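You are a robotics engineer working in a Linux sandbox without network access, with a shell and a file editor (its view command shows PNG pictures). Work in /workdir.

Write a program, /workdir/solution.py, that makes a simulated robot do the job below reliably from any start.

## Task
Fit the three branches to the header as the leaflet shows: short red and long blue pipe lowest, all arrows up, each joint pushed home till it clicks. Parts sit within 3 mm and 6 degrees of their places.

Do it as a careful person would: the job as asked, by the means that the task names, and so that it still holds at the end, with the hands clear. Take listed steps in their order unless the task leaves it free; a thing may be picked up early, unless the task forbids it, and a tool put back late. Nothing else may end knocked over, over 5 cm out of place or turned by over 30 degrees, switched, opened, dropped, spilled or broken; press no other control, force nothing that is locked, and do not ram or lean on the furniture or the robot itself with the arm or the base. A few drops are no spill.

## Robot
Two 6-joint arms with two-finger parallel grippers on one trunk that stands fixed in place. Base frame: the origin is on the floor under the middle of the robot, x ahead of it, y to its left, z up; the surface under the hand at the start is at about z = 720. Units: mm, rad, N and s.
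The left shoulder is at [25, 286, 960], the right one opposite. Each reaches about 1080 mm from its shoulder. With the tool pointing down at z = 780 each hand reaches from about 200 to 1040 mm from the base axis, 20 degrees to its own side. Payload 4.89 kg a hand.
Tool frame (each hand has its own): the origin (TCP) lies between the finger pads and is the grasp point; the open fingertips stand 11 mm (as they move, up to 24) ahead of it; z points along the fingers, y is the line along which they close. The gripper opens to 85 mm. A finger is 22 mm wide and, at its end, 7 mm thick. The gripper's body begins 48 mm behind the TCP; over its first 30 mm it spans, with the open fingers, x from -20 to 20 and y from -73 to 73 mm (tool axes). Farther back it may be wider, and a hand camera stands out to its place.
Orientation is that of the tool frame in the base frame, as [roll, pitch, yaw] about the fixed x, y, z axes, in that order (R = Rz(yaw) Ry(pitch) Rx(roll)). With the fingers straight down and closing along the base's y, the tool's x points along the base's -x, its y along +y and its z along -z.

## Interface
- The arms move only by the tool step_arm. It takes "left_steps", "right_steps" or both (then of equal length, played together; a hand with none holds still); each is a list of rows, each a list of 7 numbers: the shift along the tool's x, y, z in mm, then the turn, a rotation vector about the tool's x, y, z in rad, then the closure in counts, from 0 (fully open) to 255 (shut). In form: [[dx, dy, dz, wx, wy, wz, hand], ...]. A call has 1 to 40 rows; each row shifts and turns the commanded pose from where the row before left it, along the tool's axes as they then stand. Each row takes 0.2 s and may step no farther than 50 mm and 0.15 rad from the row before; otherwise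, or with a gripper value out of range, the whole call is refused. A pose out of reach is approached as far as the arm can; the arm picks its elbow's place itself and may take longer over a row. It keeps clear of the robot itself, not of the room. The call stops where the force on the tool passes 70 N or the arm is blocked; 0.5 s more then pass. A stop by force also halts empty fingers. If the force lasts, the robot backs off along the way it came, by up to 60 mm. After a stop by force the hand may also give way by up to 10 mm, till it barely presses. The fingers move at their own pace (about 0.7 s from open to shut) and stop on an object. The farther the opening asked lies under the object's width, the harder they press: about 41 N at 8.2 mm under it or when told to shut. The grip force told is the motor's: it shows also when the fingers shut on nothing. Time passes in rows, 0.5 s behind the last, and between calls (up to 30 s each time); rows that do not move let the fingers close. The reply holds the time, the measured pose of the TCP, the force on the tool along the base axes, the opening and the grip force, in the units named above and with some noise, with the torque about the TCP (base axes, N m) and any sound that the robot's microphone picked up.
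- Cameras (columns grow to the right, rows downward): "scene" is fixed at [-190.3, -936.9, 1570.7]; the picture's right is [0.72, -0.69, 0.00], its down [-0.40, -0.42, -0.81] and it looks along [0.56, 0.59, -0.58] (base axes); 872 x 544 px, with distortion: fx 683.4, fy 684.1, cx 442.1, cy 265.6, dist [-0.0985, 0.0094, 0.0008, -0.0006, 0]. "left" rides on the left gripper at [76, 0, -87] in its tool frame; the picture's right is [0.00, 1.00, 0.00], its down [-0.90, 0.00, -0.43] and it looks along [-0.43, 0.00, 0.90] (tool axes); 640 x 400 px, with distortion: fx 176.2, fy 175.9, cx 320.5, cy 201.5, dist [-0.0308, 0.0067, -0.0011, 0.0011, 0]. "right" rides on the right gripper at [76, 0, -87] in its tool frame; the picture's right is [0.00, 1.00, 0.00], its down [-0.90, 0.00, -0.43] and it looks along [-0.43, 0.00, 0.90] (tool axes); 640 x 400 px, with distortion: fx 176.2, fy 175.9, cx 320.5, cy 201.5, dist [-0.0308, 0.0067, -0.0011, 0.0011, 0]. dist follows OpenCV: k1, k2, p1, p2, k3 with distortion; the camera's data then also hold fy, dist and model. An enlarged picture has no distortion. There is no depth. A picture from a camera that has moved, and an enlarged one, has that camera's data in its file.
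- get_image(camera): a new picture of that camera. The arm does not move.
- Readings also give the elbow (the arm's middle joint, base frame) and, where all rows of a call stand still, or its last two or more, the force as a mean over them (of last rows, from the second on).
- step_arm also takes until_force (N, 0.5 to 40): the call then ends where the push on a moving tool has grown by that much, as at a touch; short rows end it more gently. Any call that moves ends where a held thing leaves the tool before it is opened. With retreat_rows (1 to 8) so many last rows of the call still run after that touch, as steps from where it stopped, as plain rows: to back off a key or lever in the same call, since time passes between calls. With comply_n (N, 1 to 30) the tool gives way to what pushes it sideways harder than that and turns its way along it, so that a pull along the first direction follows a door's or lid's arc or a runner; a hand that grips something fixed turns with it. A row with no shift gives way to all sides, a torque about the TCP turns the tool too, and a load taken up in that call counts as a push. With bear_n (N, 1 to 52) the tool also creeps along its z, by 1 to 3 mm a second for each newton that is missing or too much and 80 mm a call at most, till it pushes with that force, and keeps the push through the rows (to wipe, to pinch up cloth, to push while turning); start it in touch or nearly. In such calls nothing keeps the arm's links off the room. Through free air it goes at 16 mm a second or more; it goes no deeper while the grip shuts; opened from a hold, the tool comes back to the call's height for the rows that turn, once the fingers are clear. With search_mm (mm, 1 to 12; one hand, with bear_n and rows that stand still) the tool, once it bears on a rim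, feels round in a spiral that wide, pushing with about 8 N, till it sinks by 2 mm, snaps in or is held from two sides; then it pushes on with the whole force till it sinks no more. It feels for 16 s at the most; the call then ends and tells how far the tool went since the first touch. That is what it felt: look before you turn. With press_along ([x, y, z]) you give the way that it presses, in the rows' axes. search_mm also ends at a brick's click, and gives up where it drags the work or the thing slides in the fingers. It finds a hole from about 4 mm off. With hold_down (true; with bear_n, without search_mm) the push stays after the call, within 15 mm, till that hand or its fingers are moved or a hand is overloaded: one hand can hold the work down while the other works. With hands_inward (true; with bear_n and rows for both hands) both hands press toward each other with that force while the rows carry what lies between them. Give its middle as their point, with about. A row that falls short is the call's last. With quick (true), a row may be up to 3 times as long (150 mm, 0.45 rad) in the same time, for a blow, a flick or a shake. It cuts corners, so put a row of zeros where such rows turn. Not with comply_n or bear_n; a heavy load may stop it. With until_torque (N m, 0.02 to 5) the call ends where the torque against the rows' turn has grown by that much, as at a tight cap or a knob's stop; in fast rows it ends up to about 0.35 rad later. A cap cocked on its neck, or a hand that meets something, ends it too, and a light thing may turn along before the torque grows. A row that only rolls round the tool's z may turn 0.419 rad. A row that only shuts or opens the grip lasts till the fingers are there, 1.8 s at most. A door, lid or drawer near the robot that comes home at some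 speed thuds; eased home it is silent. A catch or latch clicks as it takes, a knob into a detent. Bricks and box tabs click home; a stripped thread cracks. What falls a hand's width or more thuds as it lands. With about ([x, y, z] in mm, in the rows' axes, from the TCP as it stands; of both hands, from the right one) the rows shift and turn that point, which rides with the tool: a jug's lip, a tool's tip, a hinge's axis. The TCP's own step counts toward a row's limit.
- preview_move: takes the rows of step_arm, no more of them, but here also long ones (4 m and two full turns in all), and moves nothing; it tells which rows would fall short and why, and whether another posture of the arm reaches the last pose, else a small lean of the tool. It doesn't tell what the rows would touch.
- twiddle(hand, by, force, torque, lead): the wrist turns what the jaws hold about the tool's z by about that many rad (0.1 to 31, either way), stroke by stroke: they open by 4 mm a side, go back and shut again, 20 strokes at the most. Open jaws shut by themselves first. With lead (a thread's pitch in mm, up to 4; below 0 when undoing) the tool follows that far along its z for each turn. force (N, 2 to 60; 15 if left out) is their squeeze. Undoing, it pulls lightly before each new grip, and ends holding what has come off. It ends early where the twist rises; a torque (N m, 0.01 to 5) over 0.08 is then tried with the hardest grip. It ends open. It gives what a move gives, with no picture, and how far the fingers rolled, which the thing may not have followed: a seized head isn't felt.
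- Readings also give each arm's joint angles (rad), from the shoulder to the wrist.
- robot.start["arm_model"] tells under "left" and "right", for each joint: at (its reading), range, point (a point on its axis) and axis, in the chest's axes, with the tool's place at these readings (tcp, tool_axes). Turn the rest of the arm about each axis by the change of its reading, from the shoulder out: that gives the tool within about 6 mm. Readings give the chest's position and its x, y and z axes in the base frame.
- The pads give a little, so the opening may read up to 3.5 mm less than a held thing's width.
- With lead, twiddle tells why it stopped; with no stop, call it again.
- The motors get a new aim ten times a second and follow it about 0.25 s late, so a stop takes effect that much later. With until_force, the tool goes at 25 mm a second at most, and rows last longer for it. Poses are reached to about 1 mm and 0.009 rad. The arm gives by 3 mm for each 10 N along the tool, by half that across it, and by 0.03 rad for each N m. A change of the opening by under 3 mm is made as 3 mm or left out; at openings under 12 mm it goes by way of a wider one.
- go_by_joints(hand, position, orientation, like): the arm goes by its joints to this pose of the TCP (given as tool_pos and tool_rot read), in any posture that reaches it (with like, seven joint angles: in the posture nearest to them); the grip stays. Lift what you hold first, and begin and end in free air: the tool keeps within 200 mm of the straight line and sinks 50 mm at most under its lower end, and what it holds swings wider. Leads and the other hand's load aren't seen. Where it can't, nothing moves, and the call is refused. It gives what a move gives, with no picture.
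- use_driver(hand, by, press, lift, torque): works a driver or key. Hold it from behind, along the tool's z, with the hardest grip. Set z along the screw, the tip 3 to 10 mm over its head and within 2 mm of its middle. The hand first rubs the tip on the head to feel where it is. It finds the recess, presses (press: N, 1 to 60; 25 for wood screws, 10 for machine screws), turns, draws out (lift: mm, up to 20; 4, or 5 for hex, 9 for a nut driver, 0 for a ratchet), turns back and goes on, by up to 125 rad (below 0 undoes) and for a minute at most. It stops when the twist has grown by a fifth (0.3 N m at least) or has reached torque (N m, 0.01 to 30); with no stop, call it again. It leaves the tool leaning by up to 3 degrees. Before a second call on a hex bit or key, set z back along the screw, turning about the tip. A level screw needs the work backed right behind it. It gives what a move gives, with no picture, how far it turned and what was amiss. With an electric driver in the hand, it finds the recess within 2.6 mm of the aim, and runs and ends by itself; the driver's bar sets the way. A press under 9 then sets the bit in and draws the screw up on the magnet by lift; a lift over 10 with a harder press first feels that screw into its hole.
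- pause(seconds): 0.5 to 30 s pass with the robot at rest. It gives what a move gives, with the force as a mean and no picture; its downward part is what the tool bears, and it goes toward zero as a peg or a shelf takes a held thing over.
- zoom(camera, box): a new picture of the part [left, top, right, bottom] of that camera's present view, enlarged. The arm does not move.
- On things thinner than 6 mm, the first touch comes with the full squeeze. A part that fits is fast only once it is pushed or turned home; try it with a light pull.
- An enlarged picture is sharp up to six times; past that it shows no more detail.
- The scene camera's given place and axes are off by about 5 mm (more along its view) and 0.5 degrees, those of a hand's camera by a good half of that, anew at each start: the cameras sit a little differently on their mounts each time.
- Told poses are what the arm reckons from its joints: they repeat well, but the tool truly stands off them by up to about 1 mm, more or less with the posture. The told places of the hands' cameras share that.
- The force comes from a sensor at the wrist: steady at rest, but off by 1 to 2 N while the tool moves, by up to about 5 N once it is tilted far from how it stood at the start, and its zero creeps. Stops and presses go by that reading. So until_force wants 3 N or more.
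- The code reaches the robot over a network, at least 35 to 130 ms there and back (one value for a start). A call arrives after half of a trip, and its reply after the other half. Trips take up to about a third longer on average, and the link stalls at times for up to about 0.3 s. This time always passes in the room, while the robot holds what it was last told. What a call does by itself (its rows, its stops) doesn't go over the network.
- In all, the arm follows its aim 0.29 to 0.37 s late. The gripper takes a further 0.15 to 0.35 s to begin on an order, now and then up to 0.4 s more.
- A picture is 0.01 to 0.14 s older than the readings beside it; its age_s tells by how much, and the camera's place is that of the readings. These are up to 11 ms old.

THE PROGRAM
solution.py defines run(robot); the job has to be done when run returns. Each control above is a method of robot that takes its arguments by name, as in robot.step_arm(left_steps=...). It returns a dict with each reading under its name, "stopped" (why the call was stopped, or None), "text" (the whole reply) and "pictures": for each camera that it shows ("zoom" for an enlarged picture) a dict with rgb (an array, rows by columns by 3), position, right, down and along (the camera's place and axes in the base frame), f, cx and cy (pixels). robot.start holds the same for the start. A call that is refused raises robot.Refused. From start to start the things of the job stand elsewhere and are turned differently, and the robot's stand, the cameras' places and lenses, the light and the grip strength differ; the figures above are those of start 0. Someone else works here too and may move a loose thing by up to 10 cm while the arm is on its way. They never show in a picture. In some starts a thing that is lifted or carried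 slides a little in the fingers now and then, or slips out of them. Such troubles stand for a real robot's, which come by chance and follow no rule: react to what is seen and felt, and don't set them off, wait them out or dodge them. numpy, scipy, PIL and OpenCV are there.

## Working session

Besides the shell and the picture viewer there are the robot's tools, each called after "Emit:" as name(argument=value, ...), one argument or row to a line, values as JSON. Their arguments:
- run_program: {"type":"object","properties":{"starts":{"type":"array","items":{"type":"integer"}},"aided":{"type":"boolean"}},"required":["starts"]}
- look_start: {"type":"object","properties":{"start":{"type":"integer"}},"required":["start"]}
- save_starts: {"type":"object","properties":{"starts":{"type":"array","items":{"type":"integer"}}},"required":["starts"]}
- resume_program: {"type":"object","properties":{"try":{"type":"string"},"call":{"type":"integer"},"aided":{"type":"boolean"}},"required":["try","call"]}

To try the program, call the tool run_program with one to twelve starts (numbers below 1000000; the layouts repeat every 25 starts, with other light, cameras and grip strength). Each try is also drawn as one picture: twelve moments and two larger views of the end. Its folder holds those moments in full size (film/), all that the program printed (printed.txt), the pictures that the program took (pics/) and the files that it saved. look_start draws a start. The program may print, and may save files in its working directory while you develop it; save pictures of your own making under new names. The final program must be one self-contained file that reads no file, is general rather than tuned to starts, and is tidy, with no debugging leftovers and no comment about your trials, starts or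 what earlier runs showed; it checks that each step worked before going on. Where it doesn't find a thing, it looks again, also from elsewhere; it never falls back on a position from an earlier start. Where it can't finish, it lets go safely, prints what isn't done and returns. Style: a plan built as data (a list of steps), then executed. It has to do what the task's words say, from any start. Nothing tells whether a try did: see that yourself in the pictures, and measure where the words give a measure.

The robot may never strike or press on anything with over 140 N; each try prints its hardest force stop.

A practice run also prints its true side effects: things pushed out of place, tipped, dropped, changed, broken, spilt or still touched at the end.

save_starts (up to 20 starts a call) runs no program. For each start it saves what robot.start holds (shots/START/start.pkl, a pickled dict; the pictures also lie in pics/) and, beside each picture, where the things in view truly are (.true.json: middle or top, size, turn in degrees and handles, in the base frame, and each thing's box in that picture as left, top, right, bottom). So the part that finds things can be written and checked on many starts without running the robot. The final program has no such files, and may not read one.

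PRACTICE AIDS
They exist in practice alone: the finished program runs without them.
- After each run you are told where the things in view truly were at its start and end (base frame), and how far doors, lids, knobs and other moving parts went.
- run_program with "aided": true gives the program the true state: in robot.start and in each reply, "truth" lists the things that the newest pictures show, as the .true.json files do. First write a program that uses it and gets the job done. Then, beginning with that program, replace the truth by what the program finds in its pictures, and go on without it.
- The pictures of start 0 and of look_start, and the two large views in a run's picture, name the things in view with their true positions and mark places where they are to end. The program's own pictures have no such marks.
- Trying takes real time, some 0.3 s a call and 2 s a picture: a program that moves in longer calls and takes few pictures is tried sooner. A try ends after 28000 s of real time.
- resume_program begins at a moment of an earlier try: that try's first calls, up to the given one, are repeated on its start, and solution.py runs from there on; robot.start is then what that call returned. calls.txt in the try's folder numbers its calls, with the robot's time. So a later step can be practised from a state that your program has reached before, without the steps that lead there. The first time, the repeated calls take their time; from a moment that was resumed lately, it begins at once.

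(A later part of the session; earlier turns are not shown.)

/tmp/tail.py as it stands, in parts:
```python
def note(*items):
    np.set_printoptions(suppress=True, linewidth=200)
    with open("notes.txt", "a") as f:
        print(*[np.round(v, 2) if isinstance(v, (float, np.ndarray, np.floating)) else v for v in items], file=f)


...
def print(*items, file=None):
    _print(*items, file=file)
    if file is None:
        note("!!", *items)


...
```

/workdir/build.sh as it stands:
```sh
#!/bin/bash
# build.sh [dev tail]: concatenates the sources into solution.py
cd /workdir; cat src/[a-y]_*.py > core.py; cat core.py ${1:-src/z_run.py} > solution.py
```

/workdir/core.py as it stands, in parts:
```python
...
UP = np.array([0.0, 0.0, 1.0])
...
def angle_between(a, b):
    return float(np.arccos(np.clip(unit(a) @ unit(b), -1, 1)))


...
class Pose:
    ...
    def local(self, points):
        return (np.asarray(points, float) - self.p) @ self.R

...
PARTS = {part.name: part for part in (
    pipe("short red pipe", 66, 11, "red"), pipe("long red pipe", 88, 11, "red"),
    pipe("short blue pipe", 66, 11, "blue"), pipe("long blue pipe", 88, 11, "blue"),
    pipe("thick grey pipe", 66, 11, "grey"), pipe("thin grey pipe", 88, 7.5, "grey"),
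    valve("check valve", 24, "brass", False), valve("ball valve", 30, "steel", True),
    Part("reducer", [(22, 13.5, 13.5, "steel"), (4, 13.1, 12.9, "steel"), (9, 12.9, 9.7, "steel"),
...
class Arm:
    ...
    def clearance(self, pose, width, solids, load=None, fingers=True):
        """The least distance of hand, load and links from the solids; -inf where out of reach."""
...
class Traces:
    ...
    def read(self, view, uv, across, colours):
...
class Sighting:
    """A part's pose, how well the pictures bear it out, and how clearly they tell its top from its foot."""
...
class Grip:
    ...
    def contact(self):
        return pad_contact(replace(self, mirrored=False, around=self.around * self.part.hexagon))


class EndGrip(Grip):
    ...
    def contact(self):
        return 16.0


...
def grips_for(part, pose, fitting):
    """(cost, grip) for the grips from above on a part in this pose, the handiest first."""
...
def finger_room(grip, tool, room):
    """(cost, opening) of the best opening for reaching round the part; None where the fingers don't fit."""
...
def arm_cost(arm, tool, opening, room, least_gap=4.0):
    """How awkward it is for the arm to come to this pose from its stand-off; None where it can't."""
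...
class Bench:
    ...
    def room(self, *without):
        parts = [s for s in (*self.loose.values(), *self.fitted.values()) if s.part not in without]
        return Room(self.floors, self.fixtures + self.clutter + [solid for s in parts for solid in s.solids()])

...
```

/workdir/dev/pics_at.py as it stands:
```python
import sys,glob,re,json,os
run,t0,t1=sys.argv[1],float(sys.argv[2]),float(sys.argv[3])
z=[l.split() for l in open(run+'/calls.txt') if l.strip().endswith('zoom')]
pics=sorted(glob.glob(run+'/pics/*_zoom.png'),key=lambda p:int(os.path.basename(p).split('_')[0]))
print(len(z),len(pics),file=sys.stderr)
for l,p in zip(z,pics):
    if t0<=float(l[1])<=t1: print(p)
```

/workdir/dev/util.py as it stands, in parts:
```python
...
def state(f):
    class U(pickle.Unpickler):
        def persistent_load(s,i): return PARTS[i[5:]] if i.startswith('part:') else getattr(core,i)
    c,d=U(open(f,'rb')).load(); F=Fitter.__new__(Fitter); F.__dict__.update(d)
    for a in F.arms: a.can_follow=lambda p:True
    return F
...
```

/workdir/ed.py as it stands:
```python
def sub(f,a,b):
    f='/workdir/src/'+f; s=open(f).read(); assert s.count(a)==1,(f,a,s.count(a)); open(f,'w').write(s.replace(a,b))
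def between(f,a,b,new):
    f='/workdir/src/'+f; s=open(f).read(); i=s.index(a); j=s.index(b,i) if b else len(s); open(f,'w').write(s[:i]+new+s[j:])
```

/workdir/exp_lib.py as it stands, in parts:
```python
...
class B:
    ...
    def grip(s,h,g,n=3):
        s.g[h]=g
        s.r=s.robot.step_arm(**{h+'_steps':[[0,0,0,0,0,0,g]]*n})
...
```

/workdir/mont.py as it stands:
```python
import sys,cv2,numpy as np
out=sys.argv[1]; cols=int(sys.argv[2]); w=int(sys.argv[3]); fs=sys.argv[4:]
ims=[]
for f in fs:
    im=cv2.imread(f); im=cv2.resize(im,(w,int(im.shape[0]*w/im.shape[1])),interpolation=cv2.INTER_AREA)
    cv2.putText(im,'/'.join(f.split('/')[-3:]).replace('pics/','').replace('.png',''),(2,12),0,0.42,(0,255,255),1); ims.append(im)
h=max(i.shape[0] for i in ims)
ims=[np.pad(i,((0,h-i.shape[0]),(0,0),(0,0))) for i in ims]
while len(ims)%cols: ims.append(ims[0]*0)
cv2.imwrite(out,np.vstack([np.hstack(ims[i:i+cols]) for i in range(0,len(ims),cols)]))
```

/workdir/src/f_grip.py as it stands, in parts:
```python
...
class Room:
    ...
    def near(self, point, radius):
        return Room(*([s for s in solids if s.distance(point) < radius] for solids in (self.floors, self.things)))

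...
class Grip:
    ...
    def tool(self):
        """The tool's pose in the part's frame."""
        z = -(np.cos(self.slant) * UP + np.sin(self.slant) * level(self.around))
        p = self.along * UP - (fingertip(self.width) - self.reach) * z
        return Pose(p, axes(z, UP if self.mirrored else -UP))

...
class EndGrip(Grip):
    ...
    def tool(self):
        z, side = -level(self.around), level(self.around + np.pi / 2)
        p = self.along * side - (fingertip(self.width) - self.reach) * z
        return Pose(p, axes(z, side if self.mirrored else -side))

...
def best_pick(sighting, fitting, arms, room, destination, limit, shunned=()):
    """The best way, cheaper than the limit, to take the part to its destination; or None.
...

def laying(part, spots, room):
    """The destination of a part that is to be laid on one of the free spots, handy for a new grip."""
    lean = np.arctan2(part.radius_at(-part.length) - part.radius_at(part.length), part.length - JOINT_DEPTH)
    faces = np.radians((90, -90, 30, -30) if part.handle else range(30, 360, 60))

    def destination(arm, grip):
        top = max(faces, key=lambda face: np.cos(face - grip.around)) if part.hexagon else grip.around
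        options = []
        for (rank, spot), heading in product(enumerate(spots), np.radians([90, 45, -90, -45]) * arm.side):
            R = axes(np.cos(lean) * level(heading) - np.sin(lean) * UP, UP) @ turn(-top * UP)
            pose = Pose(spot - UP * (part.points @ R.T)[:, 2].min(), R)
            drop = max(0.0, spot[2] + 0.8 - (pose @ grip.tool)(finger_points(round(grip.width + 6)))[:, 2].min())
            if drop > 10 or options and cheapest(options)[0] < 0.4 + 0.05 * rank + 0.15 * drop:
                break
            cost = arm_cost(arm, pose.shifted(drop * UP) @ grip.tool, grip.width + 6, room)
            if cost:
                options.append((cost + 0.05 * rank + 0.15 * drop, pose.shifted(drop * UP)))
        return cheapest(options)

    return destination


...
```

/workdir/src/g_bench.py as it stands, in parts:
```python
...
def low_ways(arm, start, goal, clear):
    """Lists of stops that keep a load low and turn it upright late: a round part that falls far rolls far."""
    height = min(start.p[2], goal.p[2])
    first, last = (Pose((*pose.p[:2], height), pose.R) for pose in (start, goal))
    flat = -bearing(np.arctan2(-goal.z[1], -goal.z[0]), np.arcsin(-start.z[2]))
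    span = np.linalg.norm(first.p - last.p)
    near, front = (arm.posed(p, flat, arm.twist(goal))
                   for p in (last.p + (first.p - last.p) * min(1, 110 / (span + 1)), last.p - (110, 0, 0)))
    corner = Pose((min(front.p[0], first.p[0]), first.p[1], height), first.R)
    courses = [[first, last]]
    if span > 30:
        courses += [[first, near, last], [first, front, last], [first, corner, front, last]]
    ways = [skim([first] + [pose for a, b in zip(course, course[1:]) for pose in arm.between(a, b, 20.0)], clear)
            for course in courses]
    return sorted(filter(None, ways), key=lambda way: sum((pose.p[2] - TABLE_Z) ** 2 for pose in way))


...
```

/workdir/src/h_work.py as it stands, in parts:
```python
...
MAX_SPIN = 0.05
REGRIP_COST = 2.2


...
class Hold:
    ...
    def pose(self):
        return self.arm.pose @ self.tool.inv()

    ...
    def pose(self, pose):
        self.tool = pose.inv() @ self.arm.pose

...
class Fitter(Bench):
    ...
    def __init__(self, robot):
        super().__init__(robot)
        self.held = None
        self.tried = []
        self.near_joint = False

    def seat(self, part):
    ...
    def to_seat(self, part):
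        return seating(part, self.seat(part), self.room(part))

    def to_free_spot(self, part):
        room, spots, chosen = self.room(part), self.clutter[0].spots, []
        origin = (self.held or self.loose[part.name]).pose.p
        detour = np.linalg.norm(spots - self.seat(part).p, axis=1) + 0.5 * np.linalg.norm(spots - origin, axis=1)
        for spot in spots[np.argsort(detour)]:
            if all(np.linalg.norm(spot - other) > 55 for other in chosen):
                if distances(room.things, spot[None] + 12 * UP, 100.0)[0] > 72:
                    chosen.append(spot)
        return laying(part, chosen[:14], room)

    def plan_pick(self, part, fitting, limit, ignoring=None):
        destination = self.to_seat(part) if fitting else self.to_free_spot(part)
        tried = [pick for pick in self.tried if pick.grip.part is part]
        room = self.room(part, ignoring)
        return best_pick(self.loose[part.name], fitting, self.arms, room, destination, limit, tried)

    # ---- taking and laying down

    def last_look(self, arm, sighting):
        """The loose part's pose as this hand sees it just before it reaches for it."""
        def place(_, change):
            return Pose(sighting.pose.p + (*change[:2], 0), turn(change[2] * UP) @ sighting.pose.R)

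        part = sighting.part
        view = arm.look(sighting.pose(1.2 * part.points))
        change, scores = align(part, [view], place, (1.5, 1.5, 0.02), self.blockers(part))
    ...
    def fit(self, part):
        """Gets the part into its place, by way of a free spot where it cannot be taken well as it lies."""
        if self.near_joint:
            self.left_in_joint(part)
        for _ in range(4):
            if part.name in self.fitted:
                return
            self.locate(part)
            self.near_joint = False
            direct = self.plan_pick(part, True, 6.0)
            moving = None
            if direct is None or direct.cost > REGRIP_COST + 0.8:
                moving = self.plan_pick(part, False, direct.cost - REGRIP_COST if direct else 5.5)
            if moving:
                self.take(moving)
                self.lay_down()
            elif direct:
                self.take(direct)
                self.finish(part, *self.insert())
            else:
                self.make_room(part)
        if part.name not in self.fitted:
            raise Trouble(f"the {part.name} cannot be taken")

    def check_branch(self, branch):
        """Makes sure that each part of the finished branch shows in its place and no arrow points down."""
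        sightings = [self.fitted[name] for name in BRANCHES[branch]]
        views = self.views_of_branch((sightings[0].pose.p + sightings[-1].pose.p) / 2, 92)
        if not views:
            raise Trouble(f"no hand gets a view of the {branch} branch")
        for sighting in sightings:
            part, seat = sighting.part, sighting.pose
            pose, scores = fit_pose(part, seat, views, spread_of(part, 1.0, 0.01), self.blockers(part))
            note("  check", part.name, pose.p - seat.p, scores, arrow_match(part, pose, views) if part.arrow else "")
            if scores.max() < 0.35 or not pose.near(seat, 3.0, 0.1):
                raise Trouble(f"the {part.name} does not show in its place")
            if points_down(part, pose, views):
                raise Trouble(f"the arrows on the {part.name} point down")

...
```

View /tmp/e.png

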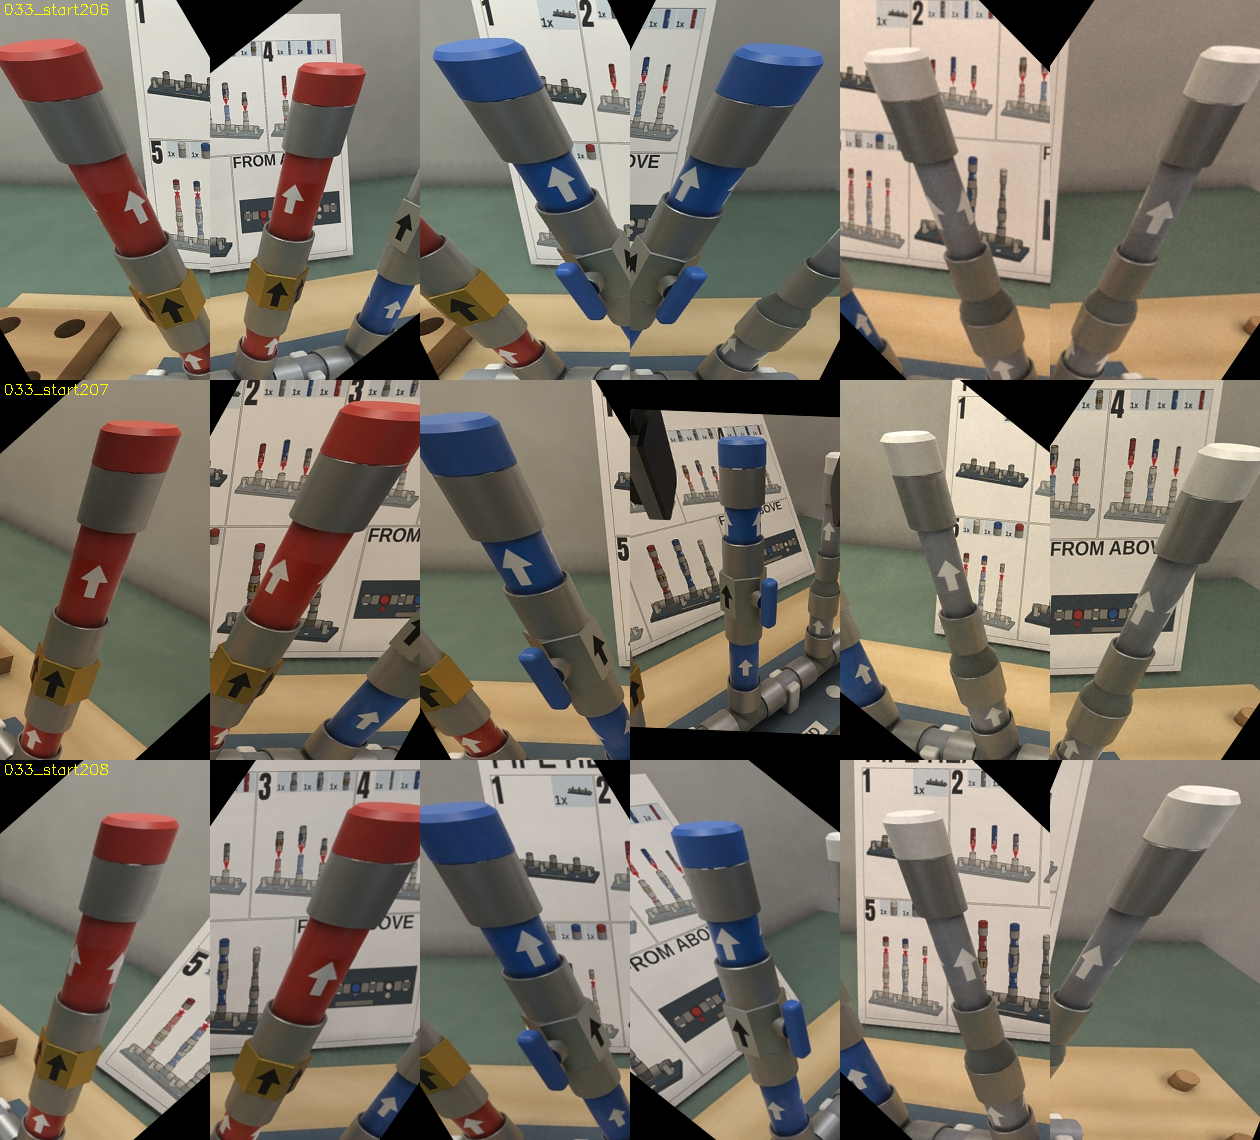

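```bash
cd /workdir && python3 - <<'E'
from ed import *
sub('f_grip.py','''def laying(part, spots, room):
    """The destination of a part that is to be laid on one of the free spots, handy for a new grip."""
''','''def laying(part, spots, room, poor):
    """The destination of a part that is to be laid on one of the free spots, if it can be not in a poor pose."""
''')
sub('f_grip.py','''            if cost:
                options.append((cost + 0.05 * rank''','''            if cost:
                cost += 1.5 * any(np.linalg.norm(other.p - pose.p) < 70 and other.z @ pose.z > 0.9 for other in poor)
                options.append((cost + 0.05 * rank''')
sub('h_work.py','''        self.tried = []
''','''        self.tried = []
        self.poor_poses = {name: [] for name in PARTS}
''')
sub('h_work.py','''        return laying(part, chosen[:14], room)
''','''        return laying(part, chosen[:14], room, self.poor_poses[part.name])
''')
sub('h_work.py','''    # ---- taking and laying down
''','''    def plan_regrip(self, part, limit):
        """A pick that lays the part down where it can then be taken well for fitting; or None."""
        self.poor_poses[part.name].append(self.loose[part.name].pose)
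        pick = None
        for _ in range(4):
            pick = self.plan_pick(part, False, limit) or pick
            laid = pick and Sighting(part, pick.goal, 1.0, 1.0)
            if not pick or best_pick(laid, True, self.arms, self.room(part), self.to_seat(part), HANDY_COST):
                break
            note("  poor", self.kit.local(pick.goal.p), pick.goal.z, pick.cost)
            self.poor_poses[part.name].append(pick.goal)
        return pick

    # ---- taking and laying down
''')
sub('h_work.py','''REGRIP_COST = 2.2
''','''REGRIP_COST, HANDY_COST = 2.2, 3.0
''')
sub('h_work.py','''            if direct is None or direct.cost > REGRIP_COST + 0.8:
                moving = self.plan_pick(part, False, direct.cost - REGRIP_COST if direct else 5.5)
''','''            if direct is None or direct.cost > HANDY_COST:
                moving = self.plan_regrip(part, direct.cost - REGRIP_COST if direct else 5.5)
''')
sub('h_work.py','pose.near(seat, 3.0, 0.1)','pose.near(seat, 4.0, 0.1)')
E
./build.sh; cat dev/t_plan.py; python3 - <<'E'
import glob,re,collections
c=collections.Counter()
for f in sorted(glob.glob('/workdir/runs/03[23]*/notes.txt')+glob.glob('/workdir/runs/029*/notes.txt')):
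    cur=None;k=collections.Counter()
    for l in open(f):
        if l.startswith('== fit'): cur=l.split(' to the')[0][11:]
        if l.startswith('  laid'): k[cur]+=1
    print(f[14:26],dict(k))
E
```

```text
from t_parts import *
PO={**pickle.load(open('poses0.pkl','rb')),**pickle.load(open('poses6.pkl','rb'))}
class Rb: start=pickle.load(open('/workdir/shots/0/start.pkl','rb'))
def setup(f):
    D,arms,V=load(f,['over','survey']); kit,m=CAL[f]
    for n,a in arms.items(): a.mount=m[n]
    F=Fitter(Rb); F.furnish(kit,V['over'])
    for a in F.arms: a.can_follow=lambda p:True
    F.loose={n:Sighting(PARTS[n],p,1,1) for n,p in PO[f].items()}
    F.loose['thin grey pipe'].pose=kit@Pose((10,320,60))
    known=F.blockers(None)[1:]+[l.placed(kit) for l in LABELS]
    F.clutter=[Clutter(Chart(kit,(-400,340),(-660,660),2,V['survey'],lambda c:ground(c)+AXIS_HEIGHT,known))]
    return F
def put(a,pose,width=22):
    a.reading=dict(a.reading); a.reading[a.name+'_tool_pos']=pose.p; a.reading[a.name+'_tool_rot']=Rotation.from_matrix(pose.R).as_euler('xyz'); a.reading[a.name+'_gripper_width']=width
if __name__=='__main__':
  for f in FILES[int(sys.argv[1]):int(sys.argv[2])]:
    F=setup(f); row=[]; t0=time.time(); kit=F.kit
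    for layer in range(4):
        for br in ('blue','red','white'):
            part=PARTS[BRANCHES[br][layer]]; s=F.loose[part.name]
            p=F.plan_pick(part,True,6.0); m=None
            if p is None or p.cost>3: m=F.plan_pick(part,False,p.cost-2.2 if p else 5.5)
            if m: row.append('M%.1f%s'%(m.cost,type(m.grip).__name__[0]))
            elif p: row.append('%.1f%s'%(p.cost,p.arm.name[0]))
            else: row.append('\n     NONE %s %s %s drag:%s\n'%(part.name,kit.local(s.pose.p).round(),s.pose.z.round(2),bool(drag_for(s,F.arms,F.room(part)))))
            del F.loose[part.name]; F.fitted[part.name]=Sighting(part,F.seat(part)@Pose(R=turn(np.pi*UP)),1,1)
    print(f[-11:-9],*row,'t%.0f'%(time.time()-t0),flush=True)
029_start179 {}
029_start182 {'short red pipe': 1}
029_start184 {'thick grey pipe': 1, 'check valve': 1}
029_start185 {'ball valve': 1, 'red stop end': 1}
032_start200 {'thick grey pipe': 1}
032_start201 {'thick grey pipe': 1, 'ball valve': 1, 'check valve': 1}
032_start202 {'short red pipe': 1, 'thick grey pipe': 1, 'ball valve': 1, 'white stop end': 1}
032_start203 {'short red pipe': 1, 'thick grey pipe': 1, 'ball valve': 1, 'check valve': 4}
032_start204 {}
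032_start205 {'reducer': 1, 'short blue pipe': 1}
033_start206 {'thin grey pipe': 1}
033_start207 {'short red pipe': 1}
033_start208 {'check valve': 4, 'long red pipe': 1}
```

```bash
cd /workdir && python3 - <<'E'
from ed import *
between('h_work.py','''        self.poor_poses[part.name].append(self.loose[part.name].pose)''','''    # ---- taking and laying down''','''        for _ in range(6):
            pick = self.plan_pick(part, False, limit)
            if pick is None:
                break
            laid = Sighting(part, pick.goal, 1.0, 1.0)
            if best_pick(laid, True, self.arms, self.room(part), self.to_seat(part), HANDY_COST):
                return pick
            note("  poor", self.kit.local(pick.goal.p), pick.goal.z, pick.cost)
            self.poor_poses[part.name].append(pick.goal)
        return None

''')
sub('h_work.py','''            if direct is None or direct.cost > HANDY_COST:
                moving = self.plan_regrip(part, direct.cost - REGRIP_COST if direct else 5.5)
''','''            if direct is None:
                moving = self.plan_regrip(part, 5.5) or self.plan_pick(part, False, 7.0)
            elif direct.cost > HANDY_COST:
                moving = self.plan_regrip(part, direct.cost - REGRIP_COST)
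''')
sub('f_grip.py','''cost += 1.5 * any(''','''cost += 2.5 * any(''')
sub('f_grip.py','''    """The destination of a part that is to be laid on one of the free spots, if it can be not in a poor pose."""
''','''    """The destination of a part that is to be laid on one of the free spots; the poor poses cost more."""
''')
s=open('/workdir/dev/t_plan.py').read()
s=s.replace("            if p is None or p.cost>3: m=F.plan_pick(part,False,p.cost-2.2 if p else 5.5)\n","""            core.note=lambda *a:row.append('(poor)')
            if p is None: m=F.plan_regrip(part,5.5) or (row.append('ANY'),F.plan_pick(part,False,7.0))[1]
            elif p.cost>3: m=F.plan_regrip(part,p.cost-2.2)
""")
open('/workdir/dev/t_plan.py','w').write(s)
E
./build.sh; cd dev; (timeout 560 python3 t_plan.py 0 6 > /tmp/p0.txt 2>&1 &) ; timeout 560 python3 t_plan.py 6 12 > /tmp/p1.txt 2>&1; sleep 15; cat /tmp/p0.txt /tmp/p1.txt
```

```text
25 1.1l 0.6l M1.1G 2.1r 2.9l 0.7r 0.4r 1.7l 0.8l 1.1r 0.5r 0.4r t29
26 0.3l M0.8G M2.1E M1.4G (poor) (poor) (poor) M0.8G 0.8r 0.6l 2.4l 0.7l 1.6r M1.2G 2.5r t95
/workdir/core.py:1206: RuntimeWarning: invalid value encountered in arcsin
  roll, steepness = abs(np.arcsin(tool.y[2])), np.arccos(-tool.z[2])
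27 0.7l M0.7G M1.8G M2.1G 2.4l 1.0r 0.6l 1.3r 0.8l 0.4r 1.4r M0.4G t91
28 0.8l M0.8G M0.9G M0.9G M0.9G 0.5r 0.4l 0.7l 0.7l 1.3r 0.6r 0.6r t35
29 0.9l 1.0r 0.8r 2.7r 1.4l 0.5r M0.5G 1.9l 0.5l 0.4r 0.7r 0.6r t34
30 0.7l 1.6r 3.1r 2.4r 2.0r 1.7l M3.8G 1.4l 0.7l 1.0r 1.6r 0.7r t53
31 1.9l 0.9r 3.3l 2.7r 3.0r 0.6r 1.0l 0.3l 0.7l 1.1r 1.5r 0.8r t41
32 1.6l M1.7E 1.9l 1.8r 1.8l 0.5r 0.8r 1.2l 0.5l 1.2r 0.7r 0.3r t32
33 0.8l 2.0l 2.9l 2.4r (poor) (poor) (poor) (poor) M0.9G 1.0r 0.5l 2.8l 0.7l 0.8r 0.5r 2.0r t91
34 0.9l 0.7l M0.5G 2.0r M0.9G 1.4l 0.4l 1.8r 0.5l 1.0l 1.4r 0.6r t57
35 0.3l 0.6l 1.4l M0.8G 1.9r 0.5r 0.9l 0.5l 0.7l 0.6r M0.9G 0.6r t59
36 1.8l 3.6l 0.8l 0.9r 1.6l 0.6r 0.8l 0.8l 0.5l 0.9r M0.4G 1.2l t54
```

```bash
cd /workdir && python3 - <<'E'
from ed import *
sub('f_grip.py','''roll, steepness = abs(np.arcsin(tool.y[2])), np.arccos(-tool.z[2])''','''roll, steepness = abs(angle_between(tool.y, UP) - np.pi / 2), angle_between(tool.z, -UP)''')
sub('g_bench.py','''np.arcsin(-start.z[2]))''','''np.pi / 2 - angle_between(start.z, -UP))''')
E
grep -n "arcsin\|arccos" src/*.py | cut -c1-150; ./build.sh; python3 -c "import solution"
```

```text
src/a_geom.py:40:    return float(np.arccos(np.clip(unit(a) @ unit(b), -1, 1)))
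src/b_kit.py:58:                    spoke = level(np.arctan2(dy, dx) + side * np.arccos(max(radii) / np.hypot(dx, dy)))
src/c_arm.py:96:        swing = np.arcsin(min(1.0, WRIST_OFFSET / np.hypot(dx, dy)))
src/c_arm.py:119:        bend = np.arccos((UPPER_ARM ** 2 + span ** 2 - FOREARM ** 2) / (2 * UPPER_ARM * span))
src/h_work.py:268:            spin = np.arcsin(pose.x @ seat.y)
```

Emit:
run_program(
  starts=[228,233,209,210,211],
)

```text
start 228: the program ran to its end; ended at 1400 s after 769 calls; force stops 0; side effects: none; picture: runs/034_start228/film.png
truly, at the start (base frame, mm): short red pipe middle [763.0, 262.0, 743.0], turned -14.0 degrees; check valve middle [664.0, -328.0, 746.0], turned 177.0 degrees; long red pipe middle [537.0, 203.0, 743.0], turned 3.0 degrees; red stop end middle [468.0, -345.0, 733.0], turned 147.0 degrees; long blue pipe middle [528.0, 317.0, 743.0], turned -53.0 degrees; ball valve middle [795.0, -299.0, 742.0], turned -23.0 degrees; short blue pipe middle [545.0, 82.0, 743.0], turned -44.0 degrees; blue stop end middle [718.0, -422.0, 733.0], turned -102.0 degrees; thick grey pipe middle [591.0, 175.0, 743.0], turned -115.0 degrees; pipe reducer middle [571.0, -277.0, 745.0], turned 33.0 degrees; thin grey pipe middle [648.0, 290.0, 780.0], turned -90.0 degrees; white stop end middle [616.0, -320.0, 742.0], turned 176.0 degrees; header stand middle [638.0, -30.0, 768.0], turned -90.0 degrees; header kit board middle [648.0, -30.0, 737.0], turned -90.0 degrees
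truly, at the end (base frame, mm): short red pipe middle [638.0, 65.0, 815.0], turned 119.0 degrees; check valve middle [638.0, 65.0, 860.0], turned 90.0 degrees; long red pipe middle [638.0, 65.0, 917.0], turned 144.0 degrees; red stop end middle [638.0, 65.0, 957.0], turned 32.0 degrees; long blue pipe middle [638.0, -30.0, 826.0], turned 134.0 degrees; ball valve middle [632.0, -30.0, 885.0], turned -89.0 degrees; short blue pipe middle [638.0, -30.0, 934.0], turned 107.0 degrees; blue stop end middle [638.0, -30.0, 963.0], turned -97.0 degrees; thick grey pipe middle [638.0, -125.0, 815.0], turned -135.0 degrees; pipe reducer middle [638.0, -125.0, 855.0], turned -130.0 degrees; thin grey pipe middle [638.0, -125.0, 906.0], turned 44.0 degrees; white stop end middle [638.0, -125.0, 946.0], turned -132.0 degrees; blue valve cap middle [533.0, 680.0, 735.0], turned -90.0 degrees; blue valve cap middle [533.0, 615.0, 735.0], turned -90.0 degrees; red thermometer middle [548.0, 546.0, 743.0], turned -90.0 degrees; blue valve cap middle [598.0, 680.0, 735.0], turned -90.0 degrees
All three branches are fitted.

start 233: the program ran to its end; ended at 1289 s after 698 calls; force stops 0; side effects: none; picture: runs/034_start233/film.png
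truly, at the start (base frame, mm): short red pipe middle [808.0, 374.0, 731.0], turned 65.0 degrees; check valve middle [821.0, -329.0, 746.0], turned 3.0 degrees; long red pipe middle [606.0, -13.0, 743.0], turned -31.0 degrees; red stop end middle [659.0, -511.0, 734.0], turned -128.0 degrees; long blue pipe middle [821.0, 264.0, 743.0], turned -135.0 degrees; ball valve middle [764.0, -257.0, 746.0], turned -159.0 degrees; short blue pipe middle [608.0, 352.0, 740.0], turned 52.0 degrees; blue stop end middle [531.0, -333.0, 734.0], turned 152.0 degrees; thick grey pipe middle [663.0, 175.0, 743.0], turned -99.0 degrees; pipe reducer middle [790.0, -439.0, 733.0], turned -107.0 degrees; thin grey pipe middle [698.0, 290.0, 780.0], turned -90.0 degrees; white stop end middle [589.0, -166.0, 742.0], turned -64.0 degrees; header stand middle [688.0, -30.0, 768.0], turned -90.0 degrees; header kit board middle [698.0, -30.0, 737.0], turned -90.0 degrees; blue thermometer middle [598.0, 474.0, 743.0], turned -90.0 degrees; air vent middle [660.0, 474.0, 762.0], turned -90.0 degrees
truly, at the end (base frame, mm): short red pipe middle [688.0, 65.0, 815.0], turned 3.0 degrees; check valve middle [688.0, 65.0, 860.0], turned 90.0 degrees; long red pipe middle [688.0, 65.0, 917.0], turned 172.0 degrees; red stop end middle [688.0, 65.0, 957.0], turned 60.0 degrees; long blue pipe middle [688.0, -30.0, 826.0], turned 132.0 degrees; ball valve middle [681.0, -30.0, 885.0], turned -89.0 degrees; short blue pipe middle [688.0, -30.0, 934.0], turned 139.0 degrees; blue stop end middle [688.0, -30.0, 963.0], turned -13.0 degrees; thick grey pipe middle [688.0, -125.0, 815.0], turned -154.0 degrees; pipe reducer middle [688.0, -125.0, 855.0], turned -35.0 degrees; thin grey pipe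 middle [688.0, -125.0, 906.0], turned 23.0 degrees; white stop end middle [688.0, -125.0, 946.0], turned -115.0 degrees; blue valve cap middle [583.0, 680.0, 735.0], turned -90.0 degrees; blue valve cap middle [583.0, 615.0, 735.0], turned -90.0 degrees; red thermometer middle [598.0, 546.0, 743.0], turned -90.0 degrees; blue thermometer middle [598.0, 474.0, 743.0], turned -90.0 degrees
All three branches are fitted.

start 209: the program ran to its end; ended at 1620 s after 888 calls; force stops 0; side effects: none; picture: runs/034_start209/film.png
truly, at the start (base frame, mm): short red pipe middle [748.0, 279.0, 738.0], turned -68.0 degrees; check valve middle [624.0, -350.0, 734.0], turned 70.0 degrees; long red pipe middle [376.0, 446.0, 731.0], turned -177.0 degrees; red stop end middle [557.0, -166.0, 746.0], turned 158.0 degrees; long blue pipe middle [716.0, 344.0, 743.0], turned 146.0 degrees; ball valve middle [716.0, -267.0, 746.0], turned 112.0 degrees; short blue pipe middle [484.0, 181.0, 743.0], turned -44.0 degrees; blue stop end middle [469.0, -18.0, 746.0], turned -43.0 degrees; thick grey pipe middle [488.0, 293.0, 743.0], turned 6.0 degrees; pipe reducer middle [741.0, -183.0, 739.0], turned 59.0 degrees; thin grey pipe middle [598.0, 390.0, 780.0], turned -90.0 degrees; white stop end middle [483.0, -106.0, 742.0], turned 56.0 degrees; air vent middle [560.0, 574.0, 762.0], turned -90.0 degrees; blue thermometer middle [498.0, 574.0, 743.0], turned -90.0 degrees; header kit board middle [598.0, 70.0, 737.0], turned -90.0 degrees; header stand middle [588.0, 70.0, 768.0], turned -90.0 degrees
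truly, at the end (base frame, mm): short red pipe middle [588.0, 165.0, 815.0], turned 70.0 degrees; check valve middle [588.0, 165.0, 860.0], turned -90.0 degrees; long red pipe middle [588.0, 165.0, 917.0], turned -55.0 degrees; red stop end middle [588.0, 165.0, 957.0], turned 148.0 degrees; long blue pipe middle [588.0, 70.0, 826.0], turned 157.0 degrees; ball valve middle [581.0, 70.0, 885.0], turned -89.0 degrees; short blue pipe middle [588.0, 70.0, 934.0], turned 134.0 degrees; blue stop end middle [588.0, 70.0, 963.0], turned -166.0 degrees; thick grey pipe middle [588.0, -25.0, 815.0], turned -112.0 degrees; pipe reducer middle [588.0, -25.0, 855.0], turned -166.0 degrees; thin grey pipe middle [588.0, -25.0, 906.0], turned 15.0 degrees; white stop end middle [588.0, -25.0, 946.0], turned -147.0 degrees; red thermometer middle [498.0, 646.0, 743.0], turned -90.0 degrees; blue thermometer middle [498.0, 574.0, 743.0], turned -90.0 degrees; blue valve cap middle [483.0, 715.0, 735.0], turned -90.0 degrees; air vent middle [560.0, 646.0, 762.0], turned -90.0 degrees
fit the check valve to the red branch: the check valve is not home
fit the red stop end to the red branch: the part slipped out of the right hand
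All three branches are fitted.

start 210: the program ran to its end; ended at 1683 s after 865 calls; force stops 0; side effects: none; picture: runs/034_start210/film.png
truly, at the start (base frame, mm): short red pipe middle [770.0, 460.0, 731.0], turned -118.0 degrees; check valve middle [825.0, -337.0, 734.0], turned 26.0 degrees; long red pipe middle [563.0, 129.0, 743.0], turned -7.0 degrees; red stop end middle [690.0, -443.0, 738.0], turned -74.0 degrees; long blue pipe middle [520.0, 64.0, 743.0], turned 172.0 degrees; ball valve middle [527.0, -398.0, 746.0], turned -113.0 degrees; short blue pipe middle [697.0, 389.0, 731.0], turned -111.0 degrees; blue stop end middle [666.0, -277.0, 746.0], turned -113.0 degrees; thick grey pipe middle [539.0, 228.0, 743.0], turned 159.0 degrees; pipe reducer middle [745.0, -271.0, 745.0], turned -154.0 degrees; thin grey pipe middle [648.0, 290.0, 780.0], turned -90.0 degrees; white stop end middle [551.0, -116.0, 742.0], turned -115.0 degrees; air vent middle [610.0, 474.0, 762.0], turned -90.0 degrees; blue thermometer middle [548.0, 474.0, 743.0], turned -90.0 degrees; header stand middle [638.0, -30.0, 768.0], turned -90.0 degrees; square parts block middle [579.0, 510.0, 733.0], turned -90.0 degrees
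truly, at the end (base frame, mm): short red pipe middle [638.0, 65.0, 815.0], turned -98.0 degrees; check valve middle [638.0, 65.0, 860.0], turned -91.0 degrees; long red pipe middle [638.0, 65.0, 917.0], turned 144.0 degrees; red stop end middle [690.0, -443.0, 738.0], turned -74.0 degrees; long blue pipe middle [638.0, -30.0, 826.0], turned 157.0 degrees; ball valve middle [632.0, -30.0, 885.0], turned -90.0 degrees; short blue pipe middle [638.0, -30.0, 934.0], turned 25.0 degrees; blue stop end middle [666.0, -277.0, 746.0], turned -113.0 degrees; thick grey pipe middle [638.0, -125.0, 815.0], turned -169.0 degrees; pipe reducer middle [638.0, -125.0, 855.0], turned -112.0 degrees; thin grey pipe middle [602.0, 22.0, 752.0], turned -1.0 degrees; white stop end middle [551.0, -116.0, 742.0], turned -115.0 degrees; blue valve cap middle [533.0, 680.0, 735.0], turned -90.0 degrees; blue valve cap middle [533.0, 615.0, 735.0], turned -90.0 degrees; red thermometer middle [548.0, 546.0, 743.0], turned -90.0 degrees; air vent middle [610.0, 546.0, 762.0], turned -90.0 degrees
fit the ball valve to the blue branch: the part slipped out of the right hand
fit the thin grey pipe to the white branch: the part slipped out of the left hand
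fit the thin grey pipe to the white branch: there is no way to get at the thin grey pipe
fit the thin grey pipe to the white branch: there is no way to get at the thin grey pipe
fit the thin grey pipe to the white branch: there is no way to get at the thin grey pipe
fit the thin grey pipe to the white branch: there is no way to get at the thin grey pipe
fit the thin grey pipe to the white branch: there is no way to get at the thin grey pipe
fit the thin grey pipe to the white branch: there is no way to get at the thin grey pipe
fit the thin grey pipe to the white branch: there is no way to get at the thin grey pipe
fit the thin grey pipe to the white branch: there is no way to get at the thin grey pipe
fit the thin grey pipe to the white branch: there is no way to get at the thin grey pipe
Not done: fit the thin grey pipe to the white branch; fit the blue stop end to the blue branch; fit the red stop end to the red branch; fit the white stop end to the white branch; check the red branch; check the blue branch; check the white branch

start 211: the program ran to its end; ended at 1272 s after 715 calls; force stops 0; side effects: none; picture: runs/034_start211/film.png
truly, at the start (base frame, mm): short red pipe middle [533.0, 323.0, 743.0], turned -38.0 degrees; check valve middle [546.0, -333.0, 734.0], turned -94.0 degrees; long red pipe middle [522.0, 408.0, 743.0], turned -161.0 degrees; red stop end middle [534.0, 55.0, 746.0], turned -90.0 degrees; long blue pipe middle [763.0, 377.0, 743.0], turned -22.0 degrees; ball valve middle [494.0, -75.0, 739.0], turned 160.0 degrees; short blue pipe middle [545.0, 276.0, 743.0], turned -23.0 degrees; blue stop end middle [594.0, -149.0, 746.0], turned 131.0 degrees; thick grey pipe middle [657.0, 528.0, 731.0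], turned 69.0 degrees; pipe reducer middle [767.0, -229.0, 745.0], turned -54.0 degrees; thin grey pipe middle [648.0, 390.0, 780.0], turned -90.0 degrees; white stop end middle [612.0, -214.0, 742.0], turned -89.0 degrees; header stand middle [638.0, 70.0, 768.0], turned -90.0 degrees; blue thermometer middle [548.0, 574.0, 743.0], turned -90.0 degrees; air vent middle [610.0, 574.0, 762.0], turned -90.0 degrees; header kit board middle [648.0, 70.0, 737.0], turned -90.0 degrees
truly, at the end (base frame, mm): short red pipe middle [638.0, 165.0, 815.0], turned 129.0 degrees; check valve middle [638.0, 165.0, 860.0], turned 90.0 degrees; long red pipe middle [638.0, 165.0, 917.0], turned 159.0 degrees; red stop end middle [638.0, 165.0, 957.0], turned 144.0 degrees; long blue pipe middle [638.0, 70.0, 826.0], turned 133.0 degrees; ball valve middle [632.0, 70.0, 885.0], turned -90.0 degrees; short blue pipe middle [638.0, 70.0, 934.0], turned 165.0 degrees; blue stop end middle [638.0, 70.0, 963.0], turned -157.0 degrees; thick grey pipe middle [638.0, -25.0, 815.0], turned 108.0 degrees; pipe reducer middle [638.0, -25.0, 855.0], turned -152.0 degrees; thin grey pipe middle [638.0, -25.0, 906.0], turned 14.0 degrees; white stop end middle [638.0, -25.0, 946.0], turned -179.0 degrees; red thermometer middle [548.0, 646.0, 743.0], turned -90.0 degrees; blue thermometer middle [548.0, 574.0, 743.0], turned -90.0 degrees; blue valve cap middle [533.0, 715.0, 735.0], turned -90.0 degrees; air vent middle [610.0, 646.0, 762.0], turned -90.0 degrees
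All three branches are fitted.
```

```bash
cd /workdir; awk '/== fit the thin grey/,0' runs/034_start210/notes.txt | grep -v -E "stop end|faces|_elbow|chest|allow" | head -24 | cut -c1-170; awk '/== fit the check valve/,/== fit the reducer/' runs/034_start209/notes.txt | grep -v -E "found|faces" | cut -c1-200; python3 dev/pics_at.py runs/034_start210 1640 1683 2>/dev/null | tail -2
```

```text
== fit the thin grey pipe to the white branch 916.4
  inspect thin grey pipe [ 10.03 319.83  60.63] [-0.01 -0.    1.  ] 0.71 0.36
  pick thin grey pipe left Grip 0.68 s 4.56 th 62.0 reach 6 False open 31
  last look [ 0.12 -0.37  0.  ] [0.85]
  down [ 0.   -0.19 -0.06] False [ 1.  -1.2  0.8]
  shut 14.8 15.0 [ 0.9 -0.9  0.9] 38.5
  in hand [ 0.79 -0.03  0.13] 0.42 [0.86]
  stopped at [-70.39  62.36 105.4 ] [ 0.52 -0.37 -0.77] 0.0  1.564, -0.005]
stopped in row 24 (left hand): the held thing left the tool; the commanded pose is now the measured one
!! fit the thin grey pipe to the white branch: the part slipped out of the left hand
== fit the thin grey pipe to the white branch 986.5
  propped thin grey pipe 2 [ 5.5  -1.55 -2.37  0.26 -0.02  0.96  0.2 ] [-0.05  2.56  2.02  0.02 -0.08 -1.    0.12] [-3.47  3.55 20.22 -0.25  0.17 -0.95  0.29] [ -5.91  11
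  found thin grey pipe [-37.58  50.35  32.94] [-0.   -1.   -0.01] 0.32 0.12
  inspect thin grey pipe [-35.35  52.14  32.2 ] [-0.02 -1.    0.  ] 0.58 0.35
!! fit the thin grey pipe to the white branch: there is no way to get at the thin grey pipe
== fit the thin grey pipe to the white branch 1046.3
  found thin grey pipe [-37.26  52.05  34.61] [ 0. -1.  0.] 0.35 0.23
  inspect thin grey pipe [-35.06  52.25  31.79] [-0.02 -1.   -0.  ] 0.6 0.35
!! fit the thin grey pipe to the white branch: there is no way to get at the thin grey pipe
== fit the thin grey pipe to the white branch 1121.8
  found thin grey pipe [-37.39  52.39  34.43] [ 0.   -1.   -0.03] 0.34 0.25
  inspect thin grey pipe [-35.19  52.1   32.21] [-0.02 -1.    0.  ] 0.58 0.35
!! fit the thin grey pipe to the white branch: there is no way to get at the thin grey pipe
== fit the thin grey pipe to the white branch 1194.7
== fit the check valve to the red branch 520.0
  inspect check valve [  35.11 -419.61   14.26] [ 0.94 -0.35  0.01] 0.7 0.63
  pick check valve right Grip 0.85 s -26.57 th 90.0 reach 6 False open 43
  last look [-0.02  0.39  0.  ] [0.63]
  down [0.3  0.25 0.46] False [0.3 0.5 0. ]
  shut 26.8 27.0 [0.2 0.4 0.3] 44.8
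  in hand [-3.02  0.1   2.61] 0.42 [0.65]
  in hand [-0.3   0.47  0.2 ] 0.19 [0.7]
  laid [-0.05  0.11 -1.37] False [-176.    -20.     14.01]
  inspect check valve [-176.44  -16.05   14.42] [-0.01 -1.    0.01] 0.86 0.62
  pick check valve left Grip 1.95 s 26.57 th 62.0 reach 6 False open 43
  last look [-0.1  -0.52 -0.  ] [0.82]
  down [ 0.53 -0.21 -0.46] False [-1.  -1.6  0.5]
  shut 26.4 27.0 [-0.8 -1.7  0.9] 45.0
  in hand [ 0.29 -0.86  0.61] 1.11 [0.83]
  in hand [-0.72 -0.26  0.97] 0.15 [0.8]
  line up [ 0.52  0.56 -0.32] 0.34 [0.72 0.58] base [-0.88  0.91  0.73] [0.62 0.79]
  lower 19.64 8 [-0.08  0.11 13.54] [-1.1  0.4  0. ] False False
  lower 12.04 8 [-0.08  0.21 13.54] [-1.1  0.6 -0.1] False False
  spin -0.06 [0.73 0.55]
  in joint [-0.35  0.87  2.21] 0.59 spin -4.12 [0.69 0.7 ]
  in joint [-0.04  0.41  2.07] 0.23 spin -4.05 [0.68 0.69]
!! fit the check valve to the red branch: the check valve is not home
== fit the check valve to the red branch 699.2
  propped check valve 2 [ 0.15  0.19  0.15 -0.01  0.    1.    0.71] [ 0.15  0.19  0.15 -0.01  0.    1.    0.71] [ 2.41 -0.98 21.03 -0.04 -0.01 -1.    0.15] [  5.02   4.82 -12.64  -0.6   -0.58  -0.55  
  inspect check valve [  0.91  95.22 141.73] [0. 0. 1.] 0.69 0.62
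  pick check valve left Grip 1.09 s 0.0 th 62.0 reach 6 False open 44
  last look [ 0.83 -0.32  0.  ] [0.92]
  down [-0.06 -0.45  0.21] False [-1.3  0.   2. ]
  shut 27.6 28.0 [-1.4  1.4  2.2] 44.5
  in hand [ 0.04 -0.88 -0.64] 0.52 [0.88]
  in hand [-0.31  0.25 -0.22] 0.05 [0.85]
  line up [-1.53  0.88 -0.32] 0.71 [0.82 0.7 ] base [ 1.01 -0.23  0.5 ] [0.85 0.83]
  line up [-0.24 -0.66 -0.24] 0.26 [0.88 0.7 ] base [ 0.98 -0.13  0.35] [0.83 0.85]
  lower 20.47 8 [-0.3  -0.06  8.28] [-0.2  2.2  2.5] False False
  lower 6.78 8 [-0.71  0.02  2.07] [0.3 2.4 3.5] False False
  spin 0.16 [0.84 0.64]
  in joint [ 0.9  -0.29  2.03] 0.22 spin -0.06 [0.91 0.65]
  pressed [-0.96  0.15 -2.17] [-2.9 -0.6 -0.5] True True
  in joint [-0.14  0.44  1.17] 0.34 spin -0.23 [0.71 0.73]
== fit the reducer to the white branch 855.4
runs/034_start210/pics/924_zoom.png
runs/034_start210/pics/927_zoom.png
```

```bash
cd /workdir && p=runs/034_start210/pics; python3 mont.py /tmp/m1.png 2 640 $p/924_zoom.png $p/927_zoom.png; cat > dev/t_210.py <<'E'
from util import *
import collections
F=state('/workdir/runs/034_start210/state3.pkl'); part=PARTS['thin grey pipe']; s=F.loose[part.name]
print(F.kit.local(s.pose.p),s.pose.z)
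room=F.room(part); close=room.near(s.pose.p,110)
c=collections.Counter(); ok=[]
for cost,g in grips_for(part,s.pose,False):
    if g.contact()<=11: c['contact']+=1; continue
    tool=s.pose@g.tool
    fr=finger_room(g,tool,close)
    if not fr: c['fingers']+=1; continue
    gaps=[a.clearance(tool,fr[1],room.solids,fingers=False) for a in F.arms]
    ac=[arm_cost(a,tool,fr[1],room) for a in F.arms]
    c['arm' if not any(ac) else 'ok']+=1
    ok.append((max(gaps),cost,fr,g.along,np.degrees(g.slant),g.reach,g.mirrored,tool.z,ac))
print(c)
for o in sorted(ok,key=lambda o:-o[0])[:8]: print(o)
E
cd dev && python3 t_210.py
```

```text
[-35.35  52.14  32.2 ] [-0.02 -1.    0.  ]
Counter({'fingers': 8530, 'contact': 176, 'arm': 72})
(np.float64(3.0684255132705474), np.float64(1.2398466611977716), (np.float64(4.240988075708355), 19), np.float64(31.888888888888886), np.float64(105.00000000000001), 2, False, array([ 0.12, -0.27, -0.96]), [None, None])
(np.float64(3.0684255132705474), np.float64(1.2398466611977716), (np.float64(4.240988075708355), 19), np.float64(31.888888888888886), np.float64(105.00000000000001), 2, True, array([ 0.12, -0.27, -0.96]), [None, None])
(np.float64(-1.4868487060949214), np.float64(1.2762911056422164), (np.float64(3.9025435807968223), 19), np.float64(36.44444444444444), np.float64(105.00000000000001), 2, False, array([ 0.12, -0.27, -0.96]), [None, None])
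(np.float64(-1.4868487060949214), np.float64(1.2762911056422164), (np.float64(3.9025435807968223), 19), np.float64(36.44444444444444), np.float64(105.00000000000001), 2, True, array([ 0.12, -0.27, -0.96]), [None, None])
(np.float64(-1.994985947960041), np.float64(1.8793229137240837), (np.float64(2.3562380863620134), 21), np.float64(22.77777777777777), np.float64(90.0), 2, False, array([ 0.38, -0.01, -0.92]), [None, None])
(np.float64(-1.994985947960041), np.float64(1.8793229137240837), (np.float64(2.3562380863620134), 21), np.float64(22.77777777777777), np.float64(90.0), 2, True, array([ 0.38, -0.01, -0.92]), [None, None])
(np.float64(-3.641824368690255), np.float64(0.8277861506556741), (np.float64(4.388428487015652), 19), np.float64(22.77777777777777), np.float64(90.0), 4, False, array([ 0.13, -0.01, -0.99]), [None, None])
(np.float64(-3.641824368690255), np.float64(0.8277861506556741), (np.float64(4.388428487015652), 19), np.float64(22.77777777777777), np.float64(90.0), 4, True, array([ 0.13, -0.01, -0.99]), [None, None])
```

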